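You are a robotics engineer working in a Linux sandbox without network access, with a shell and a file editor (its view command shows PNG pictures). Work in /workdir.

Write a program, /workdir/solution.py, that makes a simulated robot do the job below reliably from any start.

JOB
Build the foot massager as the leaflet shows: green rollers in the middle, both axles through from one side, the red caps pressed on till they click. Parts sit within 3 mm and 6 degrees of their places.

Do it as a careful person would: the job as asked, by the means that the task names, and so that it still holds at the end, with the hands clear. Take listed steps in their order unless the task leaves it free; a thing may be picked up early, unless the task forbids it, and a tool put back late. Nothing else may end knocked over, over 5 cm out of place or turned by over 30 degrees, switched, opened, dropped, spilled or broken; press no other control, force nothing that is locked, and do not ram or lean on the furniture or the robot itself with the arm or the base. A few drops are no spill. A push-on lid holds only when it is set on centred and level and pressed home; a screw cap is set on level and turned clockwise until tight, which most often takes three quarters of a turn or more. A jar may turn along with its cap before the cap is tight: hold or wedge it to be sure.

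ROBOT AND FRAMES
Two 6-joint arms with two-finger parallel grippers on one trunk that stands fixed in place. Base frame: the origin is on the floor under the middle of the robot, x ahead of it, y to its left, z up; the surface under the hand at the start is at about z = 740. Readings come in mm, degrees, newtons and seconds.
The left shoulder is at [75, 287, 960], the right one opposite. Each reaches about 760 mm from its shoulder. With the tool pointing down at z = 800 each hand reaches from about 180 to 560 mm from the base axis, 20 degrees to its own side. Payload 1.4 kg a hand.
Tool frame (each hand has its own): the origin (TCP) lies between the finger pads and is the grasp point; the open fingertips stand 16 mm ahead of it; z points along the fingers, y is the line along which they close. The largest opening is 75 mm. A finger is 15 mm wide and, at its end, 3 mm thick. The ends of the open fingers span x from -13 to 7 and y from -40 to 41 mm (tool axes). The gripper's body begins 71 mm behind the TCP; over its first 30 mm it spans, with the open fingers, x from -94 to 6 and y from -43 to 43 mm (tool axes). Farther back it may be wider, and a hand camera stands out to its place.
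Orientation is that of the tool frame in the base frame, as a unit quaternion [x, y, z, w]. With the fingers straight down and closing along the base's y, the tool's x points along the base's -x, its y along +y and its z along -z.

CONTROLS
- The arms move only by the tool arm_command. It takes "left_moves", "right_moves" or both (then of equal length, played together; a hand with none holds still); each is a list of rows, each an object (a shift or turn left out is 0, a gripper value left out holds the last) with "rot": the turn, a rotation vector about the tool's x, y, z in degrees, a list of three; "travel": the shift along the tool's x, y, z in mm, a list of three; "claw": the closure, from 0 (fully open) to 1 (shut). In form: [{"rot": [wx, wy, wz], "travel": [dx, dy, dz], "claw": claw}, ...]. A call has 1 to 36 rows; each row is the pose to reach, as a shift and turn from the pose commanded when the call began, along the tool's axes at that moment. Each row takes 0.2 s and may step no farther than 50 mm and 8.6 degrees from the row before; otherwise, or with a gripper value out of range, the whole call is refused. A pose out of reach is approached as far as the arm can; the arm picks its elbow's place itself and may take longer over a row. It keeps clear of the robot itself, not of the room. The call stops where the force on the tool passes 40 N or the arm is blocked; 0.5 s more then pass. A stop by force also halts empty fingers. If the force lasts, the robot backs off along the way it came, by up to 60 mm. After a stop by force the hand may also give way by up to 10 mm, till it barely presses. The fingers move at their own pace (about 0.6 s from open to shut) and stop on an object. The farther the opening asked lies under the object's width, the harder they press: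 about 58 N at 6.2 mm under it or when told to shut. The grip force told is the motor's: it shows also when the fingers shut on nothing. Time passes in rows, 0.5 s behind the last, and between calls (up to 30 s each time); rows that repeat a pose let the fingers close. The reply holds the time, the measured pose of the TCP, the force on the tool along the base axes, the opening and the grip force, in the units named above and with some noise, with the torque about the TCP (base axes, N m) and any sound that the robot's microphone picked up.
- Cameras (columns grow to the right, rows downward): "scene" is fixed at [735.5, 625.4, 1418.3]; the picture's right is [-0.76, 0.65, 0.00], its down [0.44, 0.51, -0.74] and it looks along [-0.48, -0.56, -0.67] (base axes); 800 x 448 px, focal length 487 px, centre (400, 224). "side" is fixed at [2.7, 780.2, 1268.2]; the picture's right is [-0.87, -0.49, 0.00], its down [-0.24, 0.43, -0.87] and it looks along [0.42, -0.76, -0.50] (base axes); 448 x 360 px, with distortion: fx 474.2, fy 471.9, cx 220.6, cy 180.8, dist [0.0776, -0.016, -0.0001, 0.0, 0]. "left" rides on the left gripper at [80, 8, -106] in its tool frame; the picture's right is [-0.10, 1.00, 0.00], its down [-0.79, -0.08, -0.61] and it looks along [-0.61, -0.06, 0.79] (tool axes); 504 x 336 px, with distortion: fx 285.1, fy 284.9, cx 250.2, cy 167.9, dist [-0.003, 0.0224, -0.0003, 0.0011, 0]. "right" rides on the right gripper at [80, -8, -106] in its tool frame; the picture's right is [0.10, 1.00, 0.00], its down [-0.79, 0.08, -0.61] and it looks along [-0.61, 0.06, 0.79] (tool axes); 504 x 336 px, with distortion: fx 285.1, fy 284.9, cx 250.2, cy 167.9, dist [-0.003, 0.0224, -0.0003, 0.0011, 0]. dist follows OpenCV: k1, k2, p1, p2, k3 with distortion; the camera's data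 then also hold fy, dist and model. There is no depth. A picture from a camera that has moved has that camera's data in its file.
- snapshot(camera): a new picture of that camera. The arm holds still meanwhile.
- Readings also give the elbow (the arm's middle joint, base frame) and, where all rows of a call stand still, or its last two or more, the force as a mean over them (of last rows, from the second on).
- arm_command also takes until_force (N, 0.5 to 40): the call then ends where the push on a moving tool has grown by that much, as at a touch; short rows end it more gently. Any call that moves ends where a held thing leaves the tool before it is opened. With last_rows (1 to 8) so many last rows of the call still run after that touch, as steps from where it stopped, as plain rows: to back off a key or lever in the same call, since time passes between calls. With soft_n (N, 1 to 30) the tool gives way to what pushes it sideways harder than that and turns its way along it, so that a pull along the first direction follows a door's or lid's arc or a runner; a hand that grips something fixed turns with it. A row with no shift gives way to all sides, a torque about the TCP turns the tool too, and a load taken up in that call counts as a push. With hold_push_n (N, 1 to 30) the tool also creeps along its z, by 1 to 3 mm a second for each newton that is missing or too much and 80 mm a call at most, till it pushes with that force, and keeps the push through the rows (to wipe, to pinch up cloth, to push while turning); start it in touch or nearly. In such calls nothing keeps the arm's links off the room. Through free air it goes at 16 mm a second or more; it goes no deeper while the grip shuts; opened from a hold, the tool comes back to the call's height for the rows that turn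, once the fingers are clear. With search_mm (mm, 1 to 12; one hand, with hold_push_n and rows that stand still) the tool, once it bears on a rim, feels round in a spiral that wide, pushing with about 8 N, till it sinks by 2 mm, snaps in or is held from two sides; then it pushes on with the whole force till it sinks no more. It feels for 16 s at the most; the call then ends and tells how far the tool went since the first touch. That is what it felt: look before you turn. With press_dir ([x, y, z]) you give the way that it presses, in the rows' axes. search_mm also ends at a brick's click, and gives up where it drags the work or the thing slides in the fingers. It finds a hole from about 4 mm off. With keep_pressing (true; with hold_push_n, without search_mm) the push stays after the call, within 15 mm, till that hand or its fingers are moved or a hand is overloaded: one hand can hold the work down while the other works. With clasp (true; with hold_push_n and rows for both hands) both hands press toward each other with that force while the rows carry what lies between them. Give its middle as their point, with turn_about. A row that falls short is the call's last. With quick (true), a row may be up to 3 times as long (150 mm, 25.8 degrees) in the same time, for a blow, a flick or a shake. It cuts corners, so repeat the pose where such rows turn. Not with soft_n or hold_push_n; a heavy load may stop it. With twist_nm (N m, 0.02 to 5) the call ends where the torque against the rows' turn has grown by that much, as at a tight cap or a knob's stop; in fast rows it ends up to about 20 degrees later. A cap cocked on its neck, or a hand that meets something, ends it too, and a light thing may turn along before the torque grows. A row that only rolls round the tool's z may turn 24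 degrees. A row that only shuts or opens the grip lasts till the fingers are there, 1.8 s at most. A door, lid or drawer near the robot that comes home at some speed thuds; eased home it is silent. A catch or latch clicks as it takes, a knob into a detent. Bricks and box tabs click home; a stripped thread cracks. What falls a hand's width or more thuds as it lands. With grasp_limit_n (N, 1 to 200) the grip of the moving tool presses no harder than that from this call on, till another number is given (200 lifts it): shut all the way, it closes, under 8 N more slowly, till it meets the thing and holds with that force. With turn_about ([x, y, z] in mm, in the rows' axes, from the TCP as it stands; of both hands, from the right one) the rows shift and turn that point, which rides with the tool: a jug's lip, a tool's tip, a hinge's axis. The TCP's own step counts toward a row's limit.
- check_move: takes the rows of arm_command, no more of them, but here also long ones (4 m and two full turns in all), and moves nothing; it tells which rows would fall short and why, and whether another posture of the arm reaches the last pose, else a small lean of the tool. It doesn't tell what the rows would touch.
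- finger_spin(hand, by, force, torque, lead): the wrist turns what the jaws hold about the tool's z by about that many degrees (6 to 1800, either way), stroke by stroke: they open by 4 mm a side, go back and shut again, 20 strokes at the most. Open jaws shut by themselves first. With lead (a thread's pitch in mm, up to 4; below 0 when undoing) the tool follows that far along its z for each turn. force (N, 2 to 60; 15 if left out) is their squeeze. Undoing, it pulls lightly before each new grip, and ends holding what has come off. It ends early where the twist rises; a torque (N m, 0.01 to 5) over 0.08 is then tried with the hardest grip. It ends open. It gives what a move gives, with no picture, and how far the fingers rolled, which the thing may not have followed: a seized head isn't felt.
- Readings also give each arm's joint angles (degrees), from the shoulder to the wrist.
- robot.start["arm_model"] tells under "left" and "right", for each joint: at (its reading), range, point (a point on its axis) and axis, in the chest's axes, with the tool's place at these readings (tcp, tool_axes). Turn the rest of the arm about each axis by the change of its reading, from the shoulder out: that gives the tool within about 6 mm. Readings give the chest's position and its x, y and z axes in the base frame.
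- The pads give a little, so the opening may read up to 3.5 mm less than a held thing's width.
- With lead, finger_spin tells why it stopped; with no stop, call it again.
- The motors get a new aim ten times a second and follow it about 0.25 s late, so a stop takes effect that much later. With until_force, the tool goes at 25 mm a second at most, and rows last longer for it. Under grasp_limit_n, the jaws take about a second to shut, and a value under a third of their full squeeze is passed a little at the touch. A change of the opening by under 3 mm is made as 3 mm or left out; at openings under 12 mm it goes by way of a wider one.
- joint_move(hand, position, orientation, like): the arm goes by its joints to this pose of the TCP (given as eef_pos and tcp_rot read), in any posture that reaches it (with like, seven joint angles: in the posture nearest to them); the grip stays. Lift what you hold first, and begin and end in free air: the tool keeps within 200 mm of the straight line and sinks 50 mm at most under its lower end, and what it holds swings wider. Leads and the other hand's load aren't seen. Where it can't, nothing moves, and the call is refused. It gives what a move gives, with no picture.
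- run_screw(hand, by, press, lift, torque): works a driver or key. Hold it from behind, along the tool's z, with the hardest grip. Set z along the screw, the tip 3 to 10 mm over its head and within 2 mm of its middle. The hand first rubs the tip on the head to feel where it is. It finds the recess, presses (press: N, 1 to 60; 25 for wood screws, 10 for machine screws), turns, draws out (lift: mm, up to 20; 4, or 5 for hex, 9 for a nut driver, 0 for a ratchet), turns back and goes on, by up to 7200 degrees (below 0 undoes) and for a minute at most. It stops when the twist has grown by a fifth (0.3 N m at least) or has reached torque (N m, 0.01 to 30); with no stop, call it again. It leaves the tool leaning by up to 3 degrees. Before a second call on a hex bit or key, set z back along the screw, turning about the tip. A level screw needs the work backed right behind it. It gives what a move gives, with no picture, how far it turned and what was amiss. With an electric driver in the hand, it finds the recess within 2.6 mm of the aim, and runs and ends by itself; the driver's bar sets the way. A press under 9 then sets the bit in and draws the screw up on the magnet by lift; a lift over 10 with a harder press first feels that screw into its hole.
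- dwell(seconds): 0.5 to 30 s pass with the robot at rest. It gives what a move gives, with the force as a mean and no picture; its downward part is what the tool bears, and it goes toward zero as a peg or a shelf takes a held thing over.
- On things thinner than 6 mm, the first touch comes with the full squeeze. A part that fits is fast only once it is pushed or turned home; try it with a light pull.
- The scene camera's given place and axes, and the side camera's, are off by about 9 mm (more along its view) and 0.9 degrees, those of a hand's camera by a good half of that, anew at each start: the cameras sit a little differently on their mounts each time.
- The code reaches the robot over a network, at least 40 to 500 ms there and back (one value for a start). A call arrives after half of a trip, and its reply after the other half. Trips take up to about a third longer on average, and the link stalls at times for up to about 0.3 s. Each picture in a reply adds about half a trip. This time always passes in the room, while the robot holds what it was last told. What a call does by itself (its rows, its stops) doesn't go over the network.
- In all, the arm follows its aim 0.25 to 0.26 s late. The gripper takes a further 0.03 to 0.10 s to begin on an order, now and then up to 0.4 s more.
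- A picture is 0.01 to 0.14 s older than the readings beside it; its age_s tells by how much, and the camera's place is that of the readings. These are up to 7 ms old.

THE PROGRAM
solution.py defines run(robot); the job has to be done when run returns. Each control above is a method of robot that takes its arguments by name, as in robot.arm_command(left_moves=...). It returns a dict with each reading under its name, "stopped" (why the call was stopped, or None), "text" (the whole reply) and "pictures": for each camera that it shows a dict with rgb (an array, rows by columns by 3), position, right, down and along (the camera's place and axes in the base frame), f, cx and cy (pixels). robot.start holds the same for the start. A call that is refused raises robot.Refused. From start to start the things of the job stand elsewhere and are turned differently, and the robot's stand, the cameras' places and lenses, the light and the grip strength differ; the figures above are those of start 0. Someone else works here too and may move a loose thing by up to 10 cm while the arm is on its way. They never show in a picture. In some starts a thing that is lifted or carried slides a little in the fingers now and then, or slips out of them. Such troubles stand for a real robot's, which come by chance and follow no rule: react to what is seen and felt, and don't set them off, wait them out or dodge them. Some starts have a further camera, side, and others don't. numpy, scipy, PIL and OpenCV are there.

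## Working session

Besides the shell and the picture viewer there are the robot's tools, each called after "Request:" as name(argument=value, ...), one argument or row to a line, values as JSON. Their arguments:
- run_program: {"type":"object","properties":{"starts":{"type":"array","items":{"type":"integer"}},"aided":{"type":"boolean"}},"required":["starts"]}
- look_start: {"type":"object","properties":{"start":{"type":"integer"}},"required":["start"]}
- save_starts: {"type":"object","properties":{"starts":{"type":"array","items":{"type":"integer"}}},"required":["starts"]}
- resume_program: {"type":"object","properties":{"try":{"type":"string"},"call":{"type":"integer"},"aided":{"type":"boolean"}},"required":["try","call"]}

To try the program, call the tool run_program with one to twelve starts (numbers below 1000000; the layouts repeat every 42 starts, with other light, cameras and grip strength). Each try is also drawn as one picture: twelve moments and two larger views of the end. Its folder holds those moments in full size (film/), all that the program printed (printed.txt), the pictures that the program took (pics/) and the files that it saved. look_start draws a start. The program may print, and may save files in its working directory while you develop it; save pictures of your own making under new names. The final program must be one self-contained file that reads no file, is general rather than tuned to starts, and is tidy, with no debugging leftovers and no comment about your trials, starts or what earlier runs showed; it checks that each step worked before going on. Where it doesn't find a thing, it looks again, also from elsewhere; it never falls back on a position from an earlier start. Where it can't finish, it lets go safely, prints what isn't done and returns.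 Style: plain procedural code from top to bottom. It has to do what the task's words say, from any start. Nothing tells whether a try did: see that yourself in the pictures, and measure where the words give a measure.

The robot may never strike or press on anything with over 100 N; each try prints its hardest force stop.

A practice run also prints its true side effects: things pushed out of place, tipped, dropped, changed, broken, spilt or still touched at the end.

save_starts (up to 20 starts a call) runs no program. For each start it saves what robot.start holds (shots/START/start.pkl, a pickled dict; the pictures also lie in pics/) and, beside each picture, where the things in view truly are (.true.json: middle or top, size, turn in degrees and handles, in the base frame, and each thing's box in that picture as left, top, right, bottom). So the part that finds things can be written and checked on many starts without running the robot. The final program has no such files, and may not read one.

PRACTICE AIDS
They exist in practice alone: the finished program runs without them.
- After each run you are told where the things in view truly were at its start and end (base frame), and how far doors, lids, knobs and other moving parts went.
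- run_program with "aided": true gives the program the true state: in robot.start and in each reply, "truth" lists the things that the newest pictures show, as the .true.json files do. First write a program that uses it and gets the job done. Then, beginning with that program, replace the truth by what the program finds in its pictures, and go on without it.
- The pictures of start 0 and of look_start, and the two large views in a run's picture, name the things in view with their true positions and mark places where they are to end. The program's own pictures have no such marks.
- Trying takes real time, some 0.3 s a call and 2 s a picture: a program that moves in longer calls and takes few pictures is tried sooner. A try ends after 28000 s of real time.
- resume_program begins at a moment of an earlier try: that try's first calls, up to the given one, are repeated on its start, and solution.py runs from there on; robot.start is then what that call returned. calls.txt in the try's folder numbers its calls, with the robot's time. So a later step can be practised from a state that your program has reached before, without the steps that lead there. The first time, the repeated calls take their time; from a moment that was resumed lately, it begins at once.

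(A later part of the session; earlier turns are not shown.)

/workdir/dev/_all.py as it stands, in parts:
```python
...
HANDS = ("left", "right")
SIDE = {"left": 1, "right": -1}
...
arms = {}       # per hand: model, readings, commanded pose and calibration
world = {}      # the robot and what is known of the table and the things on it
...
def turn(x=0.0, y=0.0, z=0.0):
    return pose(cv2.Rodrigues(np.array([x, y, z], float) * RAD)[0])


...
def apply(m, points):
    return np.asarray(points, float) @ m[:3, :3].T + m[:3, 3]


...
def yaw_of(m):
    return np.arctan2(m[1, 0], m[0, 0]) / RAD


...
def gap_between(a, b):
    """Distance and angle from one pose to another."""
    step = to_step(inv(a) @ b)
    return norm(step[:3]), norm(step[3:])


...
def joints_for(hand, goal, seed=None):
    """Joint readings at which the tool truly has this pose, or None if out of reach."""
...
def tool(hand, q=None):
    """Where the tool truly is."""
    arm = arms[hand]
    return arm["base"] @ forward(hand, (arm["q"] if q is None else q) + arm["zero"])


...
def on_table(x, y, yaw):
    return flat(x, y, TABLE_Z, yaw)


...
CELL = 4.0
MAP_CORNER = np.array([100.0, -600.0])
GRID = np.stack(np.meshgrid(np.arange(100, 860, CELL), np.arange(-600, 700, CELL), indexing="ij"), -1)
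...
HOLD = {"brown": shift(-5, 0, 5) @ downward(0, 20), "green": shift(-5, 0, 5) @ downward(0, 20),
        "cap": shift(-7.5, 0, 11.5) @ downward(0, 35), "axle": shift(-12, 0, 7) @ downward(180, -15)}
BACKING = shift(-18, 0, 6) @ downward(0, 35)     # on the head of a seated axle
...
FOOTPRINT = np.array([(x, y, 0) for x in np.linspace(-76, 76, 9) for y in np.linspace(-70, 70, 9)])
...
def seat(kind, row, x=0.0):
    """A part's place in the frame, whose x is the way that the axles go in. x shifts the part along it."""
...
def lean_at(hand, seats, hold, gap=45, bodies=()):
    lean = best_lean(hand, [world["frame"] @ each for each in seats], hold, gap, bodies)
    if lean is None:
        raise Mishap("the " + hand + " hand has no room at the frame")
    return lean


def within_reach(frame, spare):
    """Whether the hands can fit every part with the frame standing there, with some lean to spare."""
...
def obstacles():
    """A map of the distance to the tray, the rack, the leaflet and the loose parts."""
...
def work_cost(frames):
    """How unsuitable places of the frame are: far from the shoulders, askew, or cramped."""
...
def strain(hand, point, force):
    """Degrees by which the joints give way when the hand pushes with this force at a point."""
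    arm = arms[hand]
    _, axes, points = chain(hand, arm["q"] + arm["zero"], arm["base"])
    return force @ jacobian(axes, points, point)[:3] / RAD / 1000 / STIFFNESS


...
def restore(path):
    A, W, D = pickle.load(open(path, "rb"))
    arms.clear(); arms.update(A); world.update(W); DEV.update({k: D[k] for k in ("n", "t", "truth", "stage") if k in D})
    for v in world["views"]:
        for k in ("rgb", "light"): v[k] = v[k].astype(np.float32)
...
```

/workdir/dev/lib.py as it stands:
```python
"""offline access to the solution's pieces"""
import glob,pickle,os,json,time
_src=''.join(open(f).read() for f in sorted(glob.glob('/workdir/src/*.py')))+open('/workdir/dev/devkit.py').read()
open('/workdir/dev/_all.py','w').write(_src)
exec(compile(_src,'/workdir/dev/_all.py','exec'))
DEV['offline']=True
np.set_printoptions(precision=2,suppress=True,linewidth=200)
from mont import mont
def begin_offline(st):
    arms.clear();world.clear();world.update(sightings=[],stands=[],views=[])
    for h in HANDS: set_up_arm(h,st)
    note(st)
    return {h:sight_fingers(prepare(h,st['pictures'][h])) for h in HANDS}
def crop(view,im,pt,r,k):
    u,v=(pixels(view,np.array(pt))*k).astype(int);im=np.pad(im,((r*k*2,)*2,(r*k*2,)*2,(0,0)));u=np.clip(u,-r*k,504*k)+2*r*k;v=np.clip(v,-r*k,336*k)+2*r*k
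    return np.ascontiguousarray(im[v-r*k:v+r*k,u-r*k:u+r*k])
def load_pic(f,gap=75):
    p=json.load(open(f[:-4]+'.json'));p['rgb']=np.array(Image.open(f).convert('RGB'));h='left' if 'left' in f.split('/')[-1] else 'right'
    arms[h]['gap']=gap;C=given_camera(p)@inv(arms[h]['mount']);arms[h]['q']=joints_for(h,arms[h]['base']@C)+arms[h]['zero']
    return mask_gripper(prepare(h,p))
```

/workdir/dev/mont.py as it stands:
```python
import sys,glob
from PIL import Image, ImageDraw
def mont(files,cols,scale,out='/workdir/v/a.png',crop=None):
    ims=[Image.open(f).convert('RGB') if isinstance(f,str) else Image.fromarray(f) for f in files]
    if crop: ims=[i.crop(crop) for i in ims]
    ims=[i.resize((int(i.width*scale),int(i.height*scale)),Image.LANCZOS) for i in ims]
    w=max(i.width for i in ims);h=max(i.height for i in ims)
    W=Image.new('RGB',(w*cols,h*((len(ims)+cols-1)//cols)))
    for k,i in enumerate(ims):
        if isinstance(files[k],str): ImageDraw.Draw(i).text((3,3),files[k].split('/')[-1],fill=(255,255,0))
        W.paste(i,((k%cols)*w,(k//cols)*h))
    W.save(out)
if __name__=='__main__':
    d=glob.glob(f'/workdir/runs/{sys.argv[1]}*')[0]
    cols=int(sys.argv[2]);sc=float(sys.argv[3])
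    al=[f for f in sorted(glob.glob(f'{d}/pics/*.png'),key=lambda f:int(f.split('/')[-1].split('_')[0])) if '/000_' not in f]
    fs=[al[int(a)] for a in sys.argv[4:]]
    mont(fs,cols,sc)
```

```bash
cd /workdir; grep -h HALT runs/023_start0/log.txt | cut -c1-200; cat > dev/t51.py <<'EOF'
import sys; sys.path.insert(0,'/workdir/dev')
from lib import *
import glob
for run,f in (('029_start14',24),('029_start37',35),('029_start2',20),('029_start7',20),('029_start1',20),('029_start30',20)):
    restore(f'/workdir/runs/{run}/state_row-1.pkl')
    F=world['frame']; way=F[:3,0]; print(run,F[:2,3],yaw_of(F))
    for hand,part,hold in (('left',seat('axle',1),BACKING),('right',seat('cap',1),HOLD['cap'])):
        lean=lean_at(hand,[part],hold)
        T=F@part@turn(x=lean)@hold; q=joints_for(hand,T); arms[hand]['q']=q
        for a in (0,0.3,0.6,0.8):
            st=strain(hand,apply(F,(87,33,35)),f*(SIDE[hand]*way-[0,0,a]))
            L=tool(hand,q+st)
            print('  ',hand,lean,a,st,'lead',F[:3,:3].T@(L-T)[:3,3],np.round(gap_between(L,T)))
EOF
python3 dev/t51.py
```

```text
[522 796s] HALT stopped in row 2 (left hand): the arm was blocked (hand on something outside); the commanded pose is now the measured one []
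029_start14 [473.65 -63.92] -110.43041503006724
   left 16 0 [ 10.17  -0.42  -0.6   -1.66 -13.33   0.  ] lead [131.39 -32.28  24.3 ] [137.  20.]
   left 16 0.3 [10.21  2.77  1.28  0.53 -8.   -0.67] lead [111.18 -53.07 -24.74] [126.  16.]
   left 16 0.6 [10.24  5.96  3.17  2.72 -2.68 -1.33] lead [ 88.9  -78.95 -69.1 ] [138.  16.]
   left 16 0.8 [10.27  8.08  4.42  4.19  0.87 -1.78] lead [ 73.07 -98.61 -95.7 ] [156.  20.]
   right 0 0 [  6.17  -1.97  -4.16 -10.43 -10.93   0.  ] lead [-97.78  -0.46  62.43] [116.  22.]
   right 0 0.3 [ 6.19  0.41 -2.66 -8.95 -9.67  0.  ] lead [-83.69 -12.67  31.01] [90. 18.]
   right 0 0.6 [ 6.21  2.78 -1.17 -7.47 -8.42  0.  ] lead [-68.12 -26.67   1.59] [73. 14.]
   right 0 0.8 [ 6.23  4.36 -0.18 -6.48 -7.59  0.  ] lead [-56.99 -36.93 -16.83] [70. 12.]
029_start37 [338.39  89.93] -110.6599119058822
   left 0 0 [ 10.     0.72   1.62   4.22 -19.2   -0.  ] lead [113.69 -31.73  20.11] [120.  21.]
   left 0 0.3 [ 10.05   3.43   2.94   2.69 -10.93  -0.  ] lead [ 93.12 -46.17 -13.22] [105.  16.]
   left 0 0.6 [10.09  6.14  4.27  1.15 -2.66 -0.  ] lead [ 70.67 -62.03 -42.47] [103.  15.]
   left 0 0.8 [10.13  7.95  5.15  0.13  2.86 -0.  ] lead [ 54.89 -73.13 -59.58] [109.  17.]
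   right 0 0 [  3.95  -4.79 -10.73 -24.78  -7.3    0.01] lead [-150.02    5.13  174.03] [230.  42.]
   right 0 0.3 [  4.02  -1.58  -8.49 -21.31  -6.46   0.01] lead [-131.09    0.6   117.17] [176.  33.]
   right 0 0.6 [  4.09   1.63  -6.25 -17.84  -5.62   0.  ] lead [-105.78   -6.53   64.19] [124.  24.]
   right 0 0.8 [  4.13   3.78  -4.76 -15.52  -5.06   0.  ] lead [-85.65 -12.61  31.48] [92. 18.]
029_start2 [337.87 -10.95] -105.82545669646848
   left 0 0 [  5.9   -0.62  -1.21  -3.   -10.87   0.  ] lead [72.58 -5.85 23.88] [77. 14.]
   left 0 0.3 [ 5.93  1.38  0.   -1.91 -6.19  0.  ] lead [ 55.86 -18.56  -1.83] [59.  9.]
   left 0 0.6 [ 5.95  3.38  1.22 -0.82 -1.51  0.  ] lead [ 38.07 -33.05 -25.11] [56.  7.]
   left 0 0.8 [ 5.97  4.71  2.03 -0.1   1.61  0.  ] lead [ 25.72 -43.55 -39.19] [64.  9.]
   right 0 0 [  3.41  -2.06  -4.73 -10.82  -7.67   0.  ] lead [-80.72  19.3   60.73] [103.  20.]
   right 0 0.3 [ 3.43 -0.5  -3.6  -9.29 -6.79  0.  ] lead [-67.95  10.39  40.09] [80. 16.]
   right 0 0.6 [ 3.44  1.07 -2.47 -7.77 -5.91  0.  ] lead [-54.3    0.62  20.7 ] [58. 12.]
   right 0 0.8 [ 3.46  2.11 -1.71 -6.75 -5.32  0.  ] lead [-44.73  -6.32   8.5 ] [46. 10.]
029_start7 [431.65  34.71] -107.44402045744786
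   left 0 0 [  7.11   0.03   0.11   0.38 -11.16  -0.  ] lead [ 86.57 -14.57  13.59] [89. 13.]
   left 0 0.3 [ 7.12  2.12  1.18  0.24 -6.35 -0.  ] lead [ 72.72 -25.89 -13.27] [78. 10.]
   left 0 0.6 [ 7.13  4.22  2.26  0.11 -1.55 -0.  ] lead [ 58.18 -38.68 -38.21] [80. 10.]
   left 0 0.8 [ 7.14  5.61  2.97  0.01  1.65 -0.  ] lead [ 48.16 -47.9  -53.71] [87. 11.]
   right 0 0 [  4.5   -2.09  -4.42 -11.03  -7.52  -0.  ] lead [-87.69   2.65  65.98] [110.  21.]
   right 0 0.3 [ 4.52 -0.03 -3.1  -9.47 -6.65 -0.  ] lead [-73.56  -6.76  36.79] [83. 16.]
   right 0 0.6 [ 4.55  2.03 -1.79 -7.91 -5.79 -0.  ] lead [-57.99 -17.45   9.26] [61. 12.]
   right 0 0.8 [ 4.56  3.4  -0.91 -6.87 -5.22 -0.  ] lead [-46.87 -25.24  -8.1 ] [54.  9.]
029_start1 [378.29 -58.88] -110.70474069772506
   left 0 0 [  6.98  -0.52  -0.85  -2.31 -10.99   0.  ] lead [ 86.62 -13.43  21.77] [90. 14.]
   left 0 0.3 [ 7.03  1.77  0.44 -1.47 -6.26  0.  ] lead [ 70.19 -26.45  -8.96] [76. 10.]
   left 0 0.6 [ 7.08  4.05  1.73 -0.63 -1.53  0.  ] lead [ 52.65 -41.59 -37.18] [77.  9.]
   left 0 0.8 [ 7.11  5.58  2.6  -0.08  1.62  0.  ] lead [ 40.42 -52.69 -54.48] [86. 11.]
   right 0 0 [ 3.78 -1.84 -4.15 -9.55 -8.58  0.  ] lead [-75.92  17.53  52.91] [94. 19.]
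   right 0 0.3 [ 3.8  -0.28 -3.05 -8.19 -7.6   0.  ] lead [-64.18   7.8   33.52] [73. 15.]
   right 0 0.6 [ 3.82  1.28 -1.95 -6.84 -6.62  0.  ] lead [-51.7   -2.78  15.31] [54. 12.]
   right 0 0.8 [ 3.83  2.32 -1.21 -5.94 -5.96  0.  ] lead [-43.01 -10.26   3.84] [44. 10.]
029_start30 [443.77 -50.61] -116.6986294452368
   left 8 0 [  8.15  -0.     0.06   0.26 -11.16  -0.  ] lead [103.89 -19.53  13.6 ] [107.  15.]
   left 8 0.3 [ 8.16  2.43  1.36  0.84 -6.39 -0.28] lead [ 89.45 -33.82 -20.48] [98. 12.]
   left 8 0.6 [ 8.18  4.85  2.66  1.41 -1.62 -0.56] lead [ 74.17 -50.54 -52.13] [104.  12.]
   left 8 0.8 [ 8.19  6.47  3.53  1.79  1.56 -0.75] lead [ 63.57 -62.88 -71.78] [115.  14.]
   right 0 0 [  4.12  -2.09  -4.54 -10.83  -7.67   0.  ] lead [-85.04  10.13  63.63] [107.  20.]
   right 0 0.3 [ 4.14 -0.23 -3.32 -9.3  -6.78  0.  ] lead [-71.44   0.71  38.27] [81. 16.]
   right 0 0.6 [ 4.15  1.63 -2.09 -7.77 -5.9   0.  ] lead [-56.68  -9.8   14.39] [59. 12.]
   right 0 0.8 [ 4.16  2.87 -1.28 -6.75 -5.32  0.  ] lead [-46.24 -17.37  -0.65] [49. 10.]
```

```bash
cd /workdir; for f in runs/02[4-9]*/log.txt; do grep -A1 "heard: snap" $f | grep squeeze | sed "s|^|$f |" | cut -c1-220; done; cat src/f_survey.py src/g_parts.py
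```

```text
runs/024_start0/log.txt [500 788s] squeeze 22 True [ 7.   0.5 -1.   0.3  0.8 -0.3] [-13.5   2.2   3.4   0.4  -0.3  -0.2] 19.27 [6.1, 18.7, 1.2] [-6.8, -18.7, 2.8]
runs/025_start0/log.txt [552 868s] squeeze 18 True [ 5.7  0.1  0.1  0.4  0.4 -0.3] [-10.2   2.4   2.1   0.3  -0.6  -0.4] 4.89 [3.6, 14.3, -0.5] [-6.0, -14.5, -1.4]
runs/027_start20/log.txt [475 783s] squeeze 24 True [ 7.  -1.8 -2.8  0.2  1.3 -0.2] [-19.    1.8   2.8   0.8  -0.8   0.3] 14.67 [-7.0, 22.9, -0.5] [4.1, -17.7, 0.0]
runs/027_start20/log.txt [525 866s] squeeze 26 True [ 6.5 -2.  -1.2  0.1  0.9 -0.2] [-15.7   1.7   1.8   0.7  -0.7   0.1] 11.02 [-6.7, 23.3, 1.1] [3.2, -19.9, -0.3]
runs/029_start1/log.txt [496 917s] squeeze 20 True [ 8.  -4.9 -2.1 -0.1  1.  -0.8] [-12.5  -0.6   2.9  -0.1  -0.6  -0. ] 9.10 [2.7, 18.5, 0.8] [-9.1, -16.4, 1.6]
runs/029_start1/log.txt [549 1014s] squeeze 20 True [ 7.6 -2.4  0.2 -0.2  0.5 -0.3] [-10.2  -0.2   1.8  -0.   -0.7  -0.2] 6.77 [5.4, 17.2, 3.0] [-9.3, -17.8, 3.1]
runs/029_start2/log.txt [598 885s] squeeze 20 True [ 6.4 -0.7 -1.1  0.1  0.7 -0.4] [-14.2   0.4   3.3   0.3  -0.2   0.4] 8.69 [6.4, 18.7, 2.0] [-6.3, -16.6, 2.0]
runs/029_start2/log.txt [638 936s] squeeze 22 True [ 8.7 -1.5 -1.7  0.3  0.7 -0.5] [-15.    0.7   4.8   0.4  -0.5  -0.3] 10.22 [5.0, 19.3, 0.8] [-8.0, -19.8, 8.4]
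runs/029_start2/log.txt [696 1021s] squeeze 22 True [ 7.1 -1.  -0.2  0.1  0.4 -0.2] [-10.3   0.1   1.7  -0.   -0.7  -0.1] 6.58 [3.9, 17.0, 0.7] [-9.2, -19.8, 0.9]
runs/029_start30/log.txt [554 906s] squeeze 20 True [13.2 -1.8 -1.6  0.5  0.7 -0.7] [-12.1  -2.4   1.1  -0.3  -1.6  -0. ] 15.26 [11.4, 13.8, 0.6] [-12.0, -18.0, 2.1]
runs/029_start30/log.txt [628 1038s] squeeze 24 True [10.9 -0.8 -1.7  0.1  0.7 -0.3] [-16.1   0.3   3.4   0.5  -0.7   0. ] 15.02 [13.1, 17.3, 1.6] [-12.2, -21.0, 4.8]
runs/029_start7/log.txt [572 813s] squeeze 24 True [11.6 -1.9 -0.6  0.5  0.5 -0.7] [-13.   -2.2   2.6  -0.1  -1.1  -0. ] 16.41 [6.5, 19.5, 2.3] [-10.0, -22.5, 1.2]
runs/029_start7/log.txt [623 893s] squeeze 20 True [11.2 -2.2  0.9  0.1 -0.  -0.5] [-12.3  -1.2   2.   -0.1  -1.1  -0.1] 14.57 [6.4, 15.7, 2.9] [-8.4, -18.3, 0.9]
# ---------------------------------------------------------------- the frame's place

def fit_frame(view, place):
    found = fit(view, place, FRAME, [20, 20, 20, 4, 4, 4], [10, 8, 6, 4, 3, 2, 2])
    level = found["place"][2, 2] > np.cos(10 * RAD) and abs(found["place"][2, 3] - TABLE_Z) < 35
    found["score"] = found["agree"] * found["share"] if level and found["agree"] > 45 and found["share"] > 0.68 else 0
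    return found


def spot_frame(view):
    """The best fit of the frame anywhere in a picture."""
    wood = seen_from_above(view, TABLE_Z + 30) == WOOD
    density = cv2.blur(wood.astype(np.float32), (27, 27))
    guesses = []
    for x, y in peaks(density, 0.35, 70)[:5]:
        tried = [slide(view, on_table(x, y, yaw), FRAME, 35) for yaw in range(0, 180, 12)]
        guesses += sorted(tried, key=lambda each: -each[1])[:3]
    fits = [fit_frame(view, place) for place, _ in sorted(guesses, key=lambda each: -each[1])[:7]]
    return max(fits, key=lambda found: found["score"], default=dict(score=0))


def add_stand(place):
    """Begin a new place of the frame, which the sightings from now on refine."""
    if all(sighting["stand"] != len(world["stands"]) - 1 for sighting in world["sightings"]):
        del world["stands"][-1:]
    world["stands"].append(np.array([place[0, 3], place[1, 3], yaw_of(place)]))
    world["frame"] = on_table(*world["stands"][-1])


def take_in_frame(view):
    """Find the frame in a picture, where it was or anywhere else, and calibrate with it.

    The picture's camera is then put where it saw the frame from, for measuring what lies near that.
    """
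    expected = world["frame"]
    found = fit_frame(view, expected)
    if found["score"] < 100:
        found = max(found, fit_frame(view, slide(view, expected, FRAME, 50)[0]), key=lambda each: each["score"])
    if not found["score"]:
        found = spot_frame(view)
    if not found["score"]:
        say("frame not in view"); show(view, [(expected, FRAME)], "noframe")  #D
        return False
    if (inv(expected) @ found["place"])[0, 0] < 0:
        flip = np.diag([-1, -1, 1, -1, -1, 1])
        found.update(place=found["place"] @ turn(z=180), information=flip @ found["information"] @ flip)
    trained = sum(sighting["view"]["hand"] == view["hand"] for sighting in world["sightings"]) > 4
    distance, angle = gap_between(expected, found["place"])
    say("frame seen", view["hand"], found["agree"], found["share"], to_step(inv(expected) @ found["place"]))  #D
    if distance > (9 if trained else 60) or angle > (3 if trained else 12):
        add_stand(found["place"])
    sight_frame(view, found)
    calibrate()
    anchor(view, fit(aim(view), world["frame"], FRAME, [2, 2, 1.5, 0.4, 0.4, 0.5], [6, 4, 3, 2])["place"])
    return True


def anchor(view, seen):
    """Move a picture's camera so that the frame, seen at this pose, comes to its known place."""
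    for key in ("tool", "camera"):
        view[key] = world["frame"] @ inv(seen) @ view[key]
    view["eye"] = inv(view["camera"])


def study_frame(hand, count):
    """Look at the frame from all round, which calibrates the arm near it."""
    park(OTHER[hand])
    for i, swerve in enumerate(np.linspace(-95, 95, count)):
        middle = apply(world["frame"], (0, 0, 25))
        view = look(hand, middle, bearing(hand, middle) + swerve, (15, 42)[i % 2], (310, 280)[i % 2])
        if view:
            world["views"].append(view)
            take_in_frame(view)


# ---------------------------------------------------------------- a map of the table

CELL = 4.0
MAP_CORNER = np.array([100.0, -600.0])
GRID = np.stack(np.meshgrid(np.arange(100, 860, CELL), np.arange(-600, 700, CELL), indexing="ij"), -1)
UNSEEN = 255


def on_map(layer, points, outside=0):
    return lookup(layer, ((np.asarray(points)[..., :2] - MAP_CORNER) / CELL)[..., ::-1], outside)


def seen_from_above(view, height):
    """The picture's colours laid on the map, as if everything were at this height."""
    points = np.dstack([GRID, np.full(GRID.shape[:2], height)])
    label = lookup(np.where(view["gripper"], UNSEEN, view["label"]), pixels(view, points), UNSEEN)
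    return np.where(norm(points - view["camera"][:3, 3], axis=2) < 560, label, UNSEEN)


def peaks(layer, least, apart):
    """The places of a map's highest values, the best first."""
    layer, found = layer.copy(), []
    while layer.max() > least and len(found) < 12:
        found.append(GRID[np.unravel_index(layer.argmax(), layer.shape)])
        layer[norm(GRID - found[-1], axis=2) < apart] = least
    return found


def distance_to(cells):
    return ndimage.distance_transform_edt(~cells) * CELL - CELL / 2


def map_table(doubt):
    """Maps of the distance to the bare table's end, to the tray and rack, and to the leaflet."""
    labels = []
    for view in world["views"]:
        frame = cv2.dilate(area(view, world["frame"], FRAME), np.ones((9, 9), np.uint8)) > 0
        labels.append(seen_from_above(dict(view, gripper=view["gripper"] | frame), TABLE_Z))
    labels = np.array(labels)
    seen = (labels != UNSEEN).sum(0)
    bare = (labels == TABLE).sum(0) > seen / 4
    bare |= (seen == 0) & (norm(GRID - world["frame"][:2, 3], axis=2) < 140)
    bare = ndimage.binary_opening(bare, np.ones((3, 3)))
    paper = cv2.blur(np.isin(labels, (GREY, DARK)).sum(0) / np.maximum(seen, 1) * ~bare, (13, 13)) > 0.5
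    paper = ndimage.binary_dilation(paper & (np.cumsum(bare, 0) > 15), iterations=3) & ~bare
    behind = np.cumsum(paper, 0) > 0
    wooden = np.isin(labels, (WOOD, BROWN, RED, GREEN)).sum(0) > seen / 2
    world["room"] = distance_to(~bare | behind)
    world["stock"] = distance_to(ndimage.binary_opening(wooden & ~bare & ~behind, np.ones((2, 2))))
    world["leaflet"] = distance_to(behind) - doubt


def clear_of_leaflet(points):
    """The leaflet leans away from the robot, so there is more room higher up."""
    if "leaflet" not in world:
        return True
    height = points[:, 2:] - TABLE_Z
    room = on_map(world["leaflet"], points - height * [0.4, 0, 0], 99)
    return bool(((room > 10) | (height[:, 0] > 285)).all())


def survey(hand):
    """Pictures of this hand's half of the table."""
    park(OTHER[hand])
    side = SIDE[hand]
    spots = [(290, 340, 22, 0), (290, 90, 22, 0), (440, 90, 24, 0), (440, 330, 24, 0),
             (590, 330, 40, 0), (590, 90, 40, 0)]
    views = [look(hand, (x, side * y + 50, TABLE_Z), heading, tilt, 350) for x, y, tilt, heading in spots]
    views = [view for view in views if view]
    world["views"] += views
    return views


def find_frame(views):
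    found, view = max(((spot_frame(view), view) for view in views), key=lambda each: each[0]["score"])
    say("spotted", found["score"], found.get("place", np.eye(4))[:3, 3])  #D
    if found["score"]:
        add_stand(found["place"])
        sight_frame(view, found)
        calibrate()
    return found["score"] > 0


# ---------------------------------------------------------------- finding the parts

COLOUR = {"brown": BROWN, "green": GREEN, "cap": RED, "axle": DARK}
RADIUS = {"brown": ROLLER_RADIUS, "green": ROLLER_RADIUS, "cap": KNOB, "axle": KNOB}
LOOSE = [8, 8, 5, 0.01, 5, 12]        # how far a part may be from a first guess


def place_of(part):
    return world["frame"] @ part["seat"] if "seat" in part else part["place"]


def middle_of(part):
    """The middle of a part, or of an axle's head."""
    return apply(place_of(part), (-HEAD_LENGTH / 2 * (part["kind"] == "axle"), 0, 0))


def things(but=None):
    """The frame and the parts that aren't in a hand, as posed shapes."""
    parts = [(place_of(part), SHAPES[part["kind"]]) for part in world["parts"] if part is not but]
    return [(world["frame"], FRAME)] + parts


def shows(view, point):
    uv = pixels(view, point)
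    return lookup(~view["gripper"], uv, False) and norm(point - view["camera"][:3, 3]) < 480


def fit_part(views, place, kind, spread, blockers, rounds=([8, 6, 4], [4, 3, 2])):
    """Fit a part in several pictures at once."""
    shape = SHAPES[kind]
    for reaches in rounds:
        fits = [fit(view, place, shape, spread, reaches, gripper_of(view) + blockers) for view in views]
        place = fuse(place, spread, [found for found in fits if found["share"] > 0.4])
    agree = sum(found["agree"] for found in fits)
    share = sum(found["agree"] * found["share"] for found in fits) / max(agree, 1)
    return dict(kind=kind, place=place, agree=agree, share=share,
                sure=sum(found["agree"] >= 12 and found["share"] > 0.55 for found in fits))


def spots_of(views, kind):
    """Points at which the pictures agree on a patch of the part's colour and size."""
    height, size = TABLE_Z + RADIUS[kind] + 7, RADIUS[kind] / CELL
    if kind == "axle":
        views = [dict(view, label=np.where((view["label"] == GREY) & (view["light"] < 0.6), DARK, view["label"]))
                 for view in views]
    labels = np.array([seen_from_above(view, height) for view in views])
    share = (labels == COLOUR[kind]).sum(0) / ((labels != UNSEEN).sum(0) + 0.3)
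    patches = cv2.GaussianBlur(share, (0, 0), 0.5 * size) - 0.9 * cv2.GaussianBlur(share, (0, 0), 1.5 * size)
    patches[(world["leaflet"] < 5) | (distance_to(world["room"] > 0) > (20 if kind == "axle" else 120))] = 0
    return [np.r_[spot, height] for spot in peaks(patches, 0.15, 1.6 * RADIUS[kind])]


def shaft_directions(views, head):
    """The two likeliest directions of a shaft from this head."""
    yaws = np.arange(0, 360, 1.5)
    line = [(x, y, 0) for y in (0, 10, -10) for x in range(20, 170, 5)]
    points = np.array([apply(flat(*head, yaw), line) for yaw in yaws])
    score = np.zeros(len(yaws))
    for view in views:
        steel = np.isin(view["label"], (GREY, DARK)) & ~view["gripper"]
        steel = lookup(cv2.dilate(steel.astype(np.uint8), np.ones((3, 3))), pixels(view, points)).reshape(len(yaws), 3, -1)
        score += (steel[:, 0] * (1 - steel[:, 1:].mean(1))).sum(1)
    best = yaws[score.argmax()]
    return best, yaws[np.where(abs(wrap(yaws - best)) > 6, score, -1).argmax()]


def hollow(view, face):
    """Whether the end face of a cap, which looks along this pose's x, has a hole in it."""
    circle = np.array([(0, np.cos(a), np.sin(a)) for a in np.arange(0, 360, 30) * RAD])
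    middle, rim = (np.median(lookup(view["rgb"][..., 0], pixels(view, apply(face, radius * circle))))
                   for radius in (1.5, 7))
    say("   hollow", middle, rim)  #D
    return middle < 0.7 * rim


def identify(views, kind, spot):
    """The pose of a part near this point, however it lies, or None."""
    views = sorted((view for view in views if shows(view, spot)), key=lambda view: norm(spot - view["camera"][:3, 3]))
    views = [view for view in views if view["hand"] == views[0]["hand"]]
    if not views:
        return None
    if kind == "axle":
        guesses = [flat(*spot, yaw) @ shift(x=HEAD_LENGTH / 2) for yaw in shaft_directions(views[:3], spot)]
    else:
        guesses = [flat(*spot, yaw) for yaw in range(0, 180, 30)] + [shift(*spot) @ turn(y=-90)]
    best = max((fit_part(views[:3], guess, kind, LOOSE, things()[:1]) for guess in guesses),
               key=lambda found: found["agree"] * found["share"] ** 2)
    place = best["place"]
    say("   identify", kind, spot, len(views), best["agree"], best["share"], best["sure"], place[:3, 3], place[:3, 0] * 10)  #D
    if best["sure"] < min(2, len(views)) or not -10 < place[2, 3] - TABLE_Z - RADIUS[kind] < 60:
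        return None
    if kind == "cap" and place[1, 0] < 0:
        place = place @ turn(z=180)
    if kind != "axle" and abs(place[2, 0]) < np.sin(10 * RAD):
        place = flat(*place[:3, 3], yaw_of(place))
    return level(place)


def register(views, kind):
    """Note the loose parts of a kind that these pictures show, in place of those thought to be there."""
    world["parts"] = [part for part in world["parts"] if part["kind"] != kind or "seat" in part
                      or sum(shows(view, part["place"][:3, 3]) for view in views) < 2]

    def new(point):
        return all(norm(point - middle_of(part)) > 1.5 * RADIUS[kind] for part in world["parts"] if part["kind"] == kind)

    for spot in spots_of(views, kind):
        part = dict(kind=kind, place=identify(views, kind, spot) if new(spot) else None)
        if part["place"] is not None and new(middle_of(part)):
            world["parts"].append(part)
```

```bash
cd /workdir; ls runs/*/state_studied.pkl; cat > dev/t52.py <<'EOF'
import sys; sys.path.insert(0,'/workdir/dev')
from lib import *
import glob
seen={}
for f in sorted(glob.glob('/workdir/runs/*/state_studied.pkl')): seen[f.split('/')[-2].split('_')[1]]=f
ims=[]
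for k,f in seen.items():
    try: restore(f)
    except Exception as e: print(k,e); continue
    if 'stock' not in world: print(k,'old'); continue
    frames = np.array([on_table(x, y, yaw) for x in range(280, 620, 10) for y in range(-120, 240, 10) for yaw in range(-130, -69, 5)])
    cost=work_cost(frames)
    lever=np.max([abs(np.cross(np.r_[arms[h]['points'][0,:2],0]-frames[:,:3,3]*[1,1,0],frames[:,:3,0])[:,2]) for h in HANDS],0)+33
    def best(c):
        for i in np.argsort(c)[:min(300,np.isfinite(c).sum())]:
            if within_reach(frames[i],8): return frames[i][:2,3],round(yaw_of(frames[i])),round(cost[i],1),round(lever[i])
    print(k,best(cost),best(np.where(lever<400,cost,np.inf)))
    im=np.zeros(GRID.shape[:2]+(3,),np.uint8); im[world['room']>0]=(60,90,200); im[obstacles()<0]=(240,200,100); im[world['leaflet']<0]=255
    for p in apply(world['frame'],FOOTPRINT): cv2.circle(im,tuple(((p[:2]-MAP_CORNER)/CELL)[::-1].astype(int).tolist()),1,(255,0,0),-1)
    im=np.ascontiguousarray(im[::-1,::-1]); cv2.putText(im,k,(5,20),0,.6,(0,255,0),2); ims.append(im)
mont(ims,4,1)
EOF
python3 dev/t52.py
```

```text
runs/010_start0/state_studied.pkl
runs/010_start2/state_studied.pkl
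runs/010_start20/state_studied.pkl
runs/011_start20/state_studied.pkl
runs/012_start0/state_studied.pkl
runs/012_start2/state_studied.pkl
runs/012_start20/state_studied.pkl
runs/027_start2/state_studied.pkl
runs/027_start20/state_studied.pkl
runs/027_start7/state_studied.pkl
runs/029_start1/state_studied.pkl
runs/029_start14/state_studied.pkl
runs/029_start2/state_studied.pkl
runs/029_start30/state_studied.pkl
runs/029_start37/state_studied.pkl
runs/029_start7/state_studied.pkl
start0 (array([330., -10.]), -105, np.float64(0.9), 374) (array([330., -10.]), -105, np.float64(0.9), 374)
start2 (array([340., -10.]), -105, np.float64(1.2), 384) (array([340., -10.]), -105, np.float64(1.2), 384)
start20 (array([410.,  90.]), -80, np.float64(15.9), 445) None
start7 (array([430.,  40.]), -105, np.float64(7.8), 458) None
start1 (array([380., -60.]), -110, np.float64(3.2), 457) None
start14 (array([480., -60.]), -110, np.float64(12.1), 551) None
start30 (array([450., -50.]), -115, np.float64(10.6), 535) None
start37 (array([350.,  90.]), -110, np.float64(5.2), 377) (array([350.,  90.]), -110, np.float64(5.2), 377)
```

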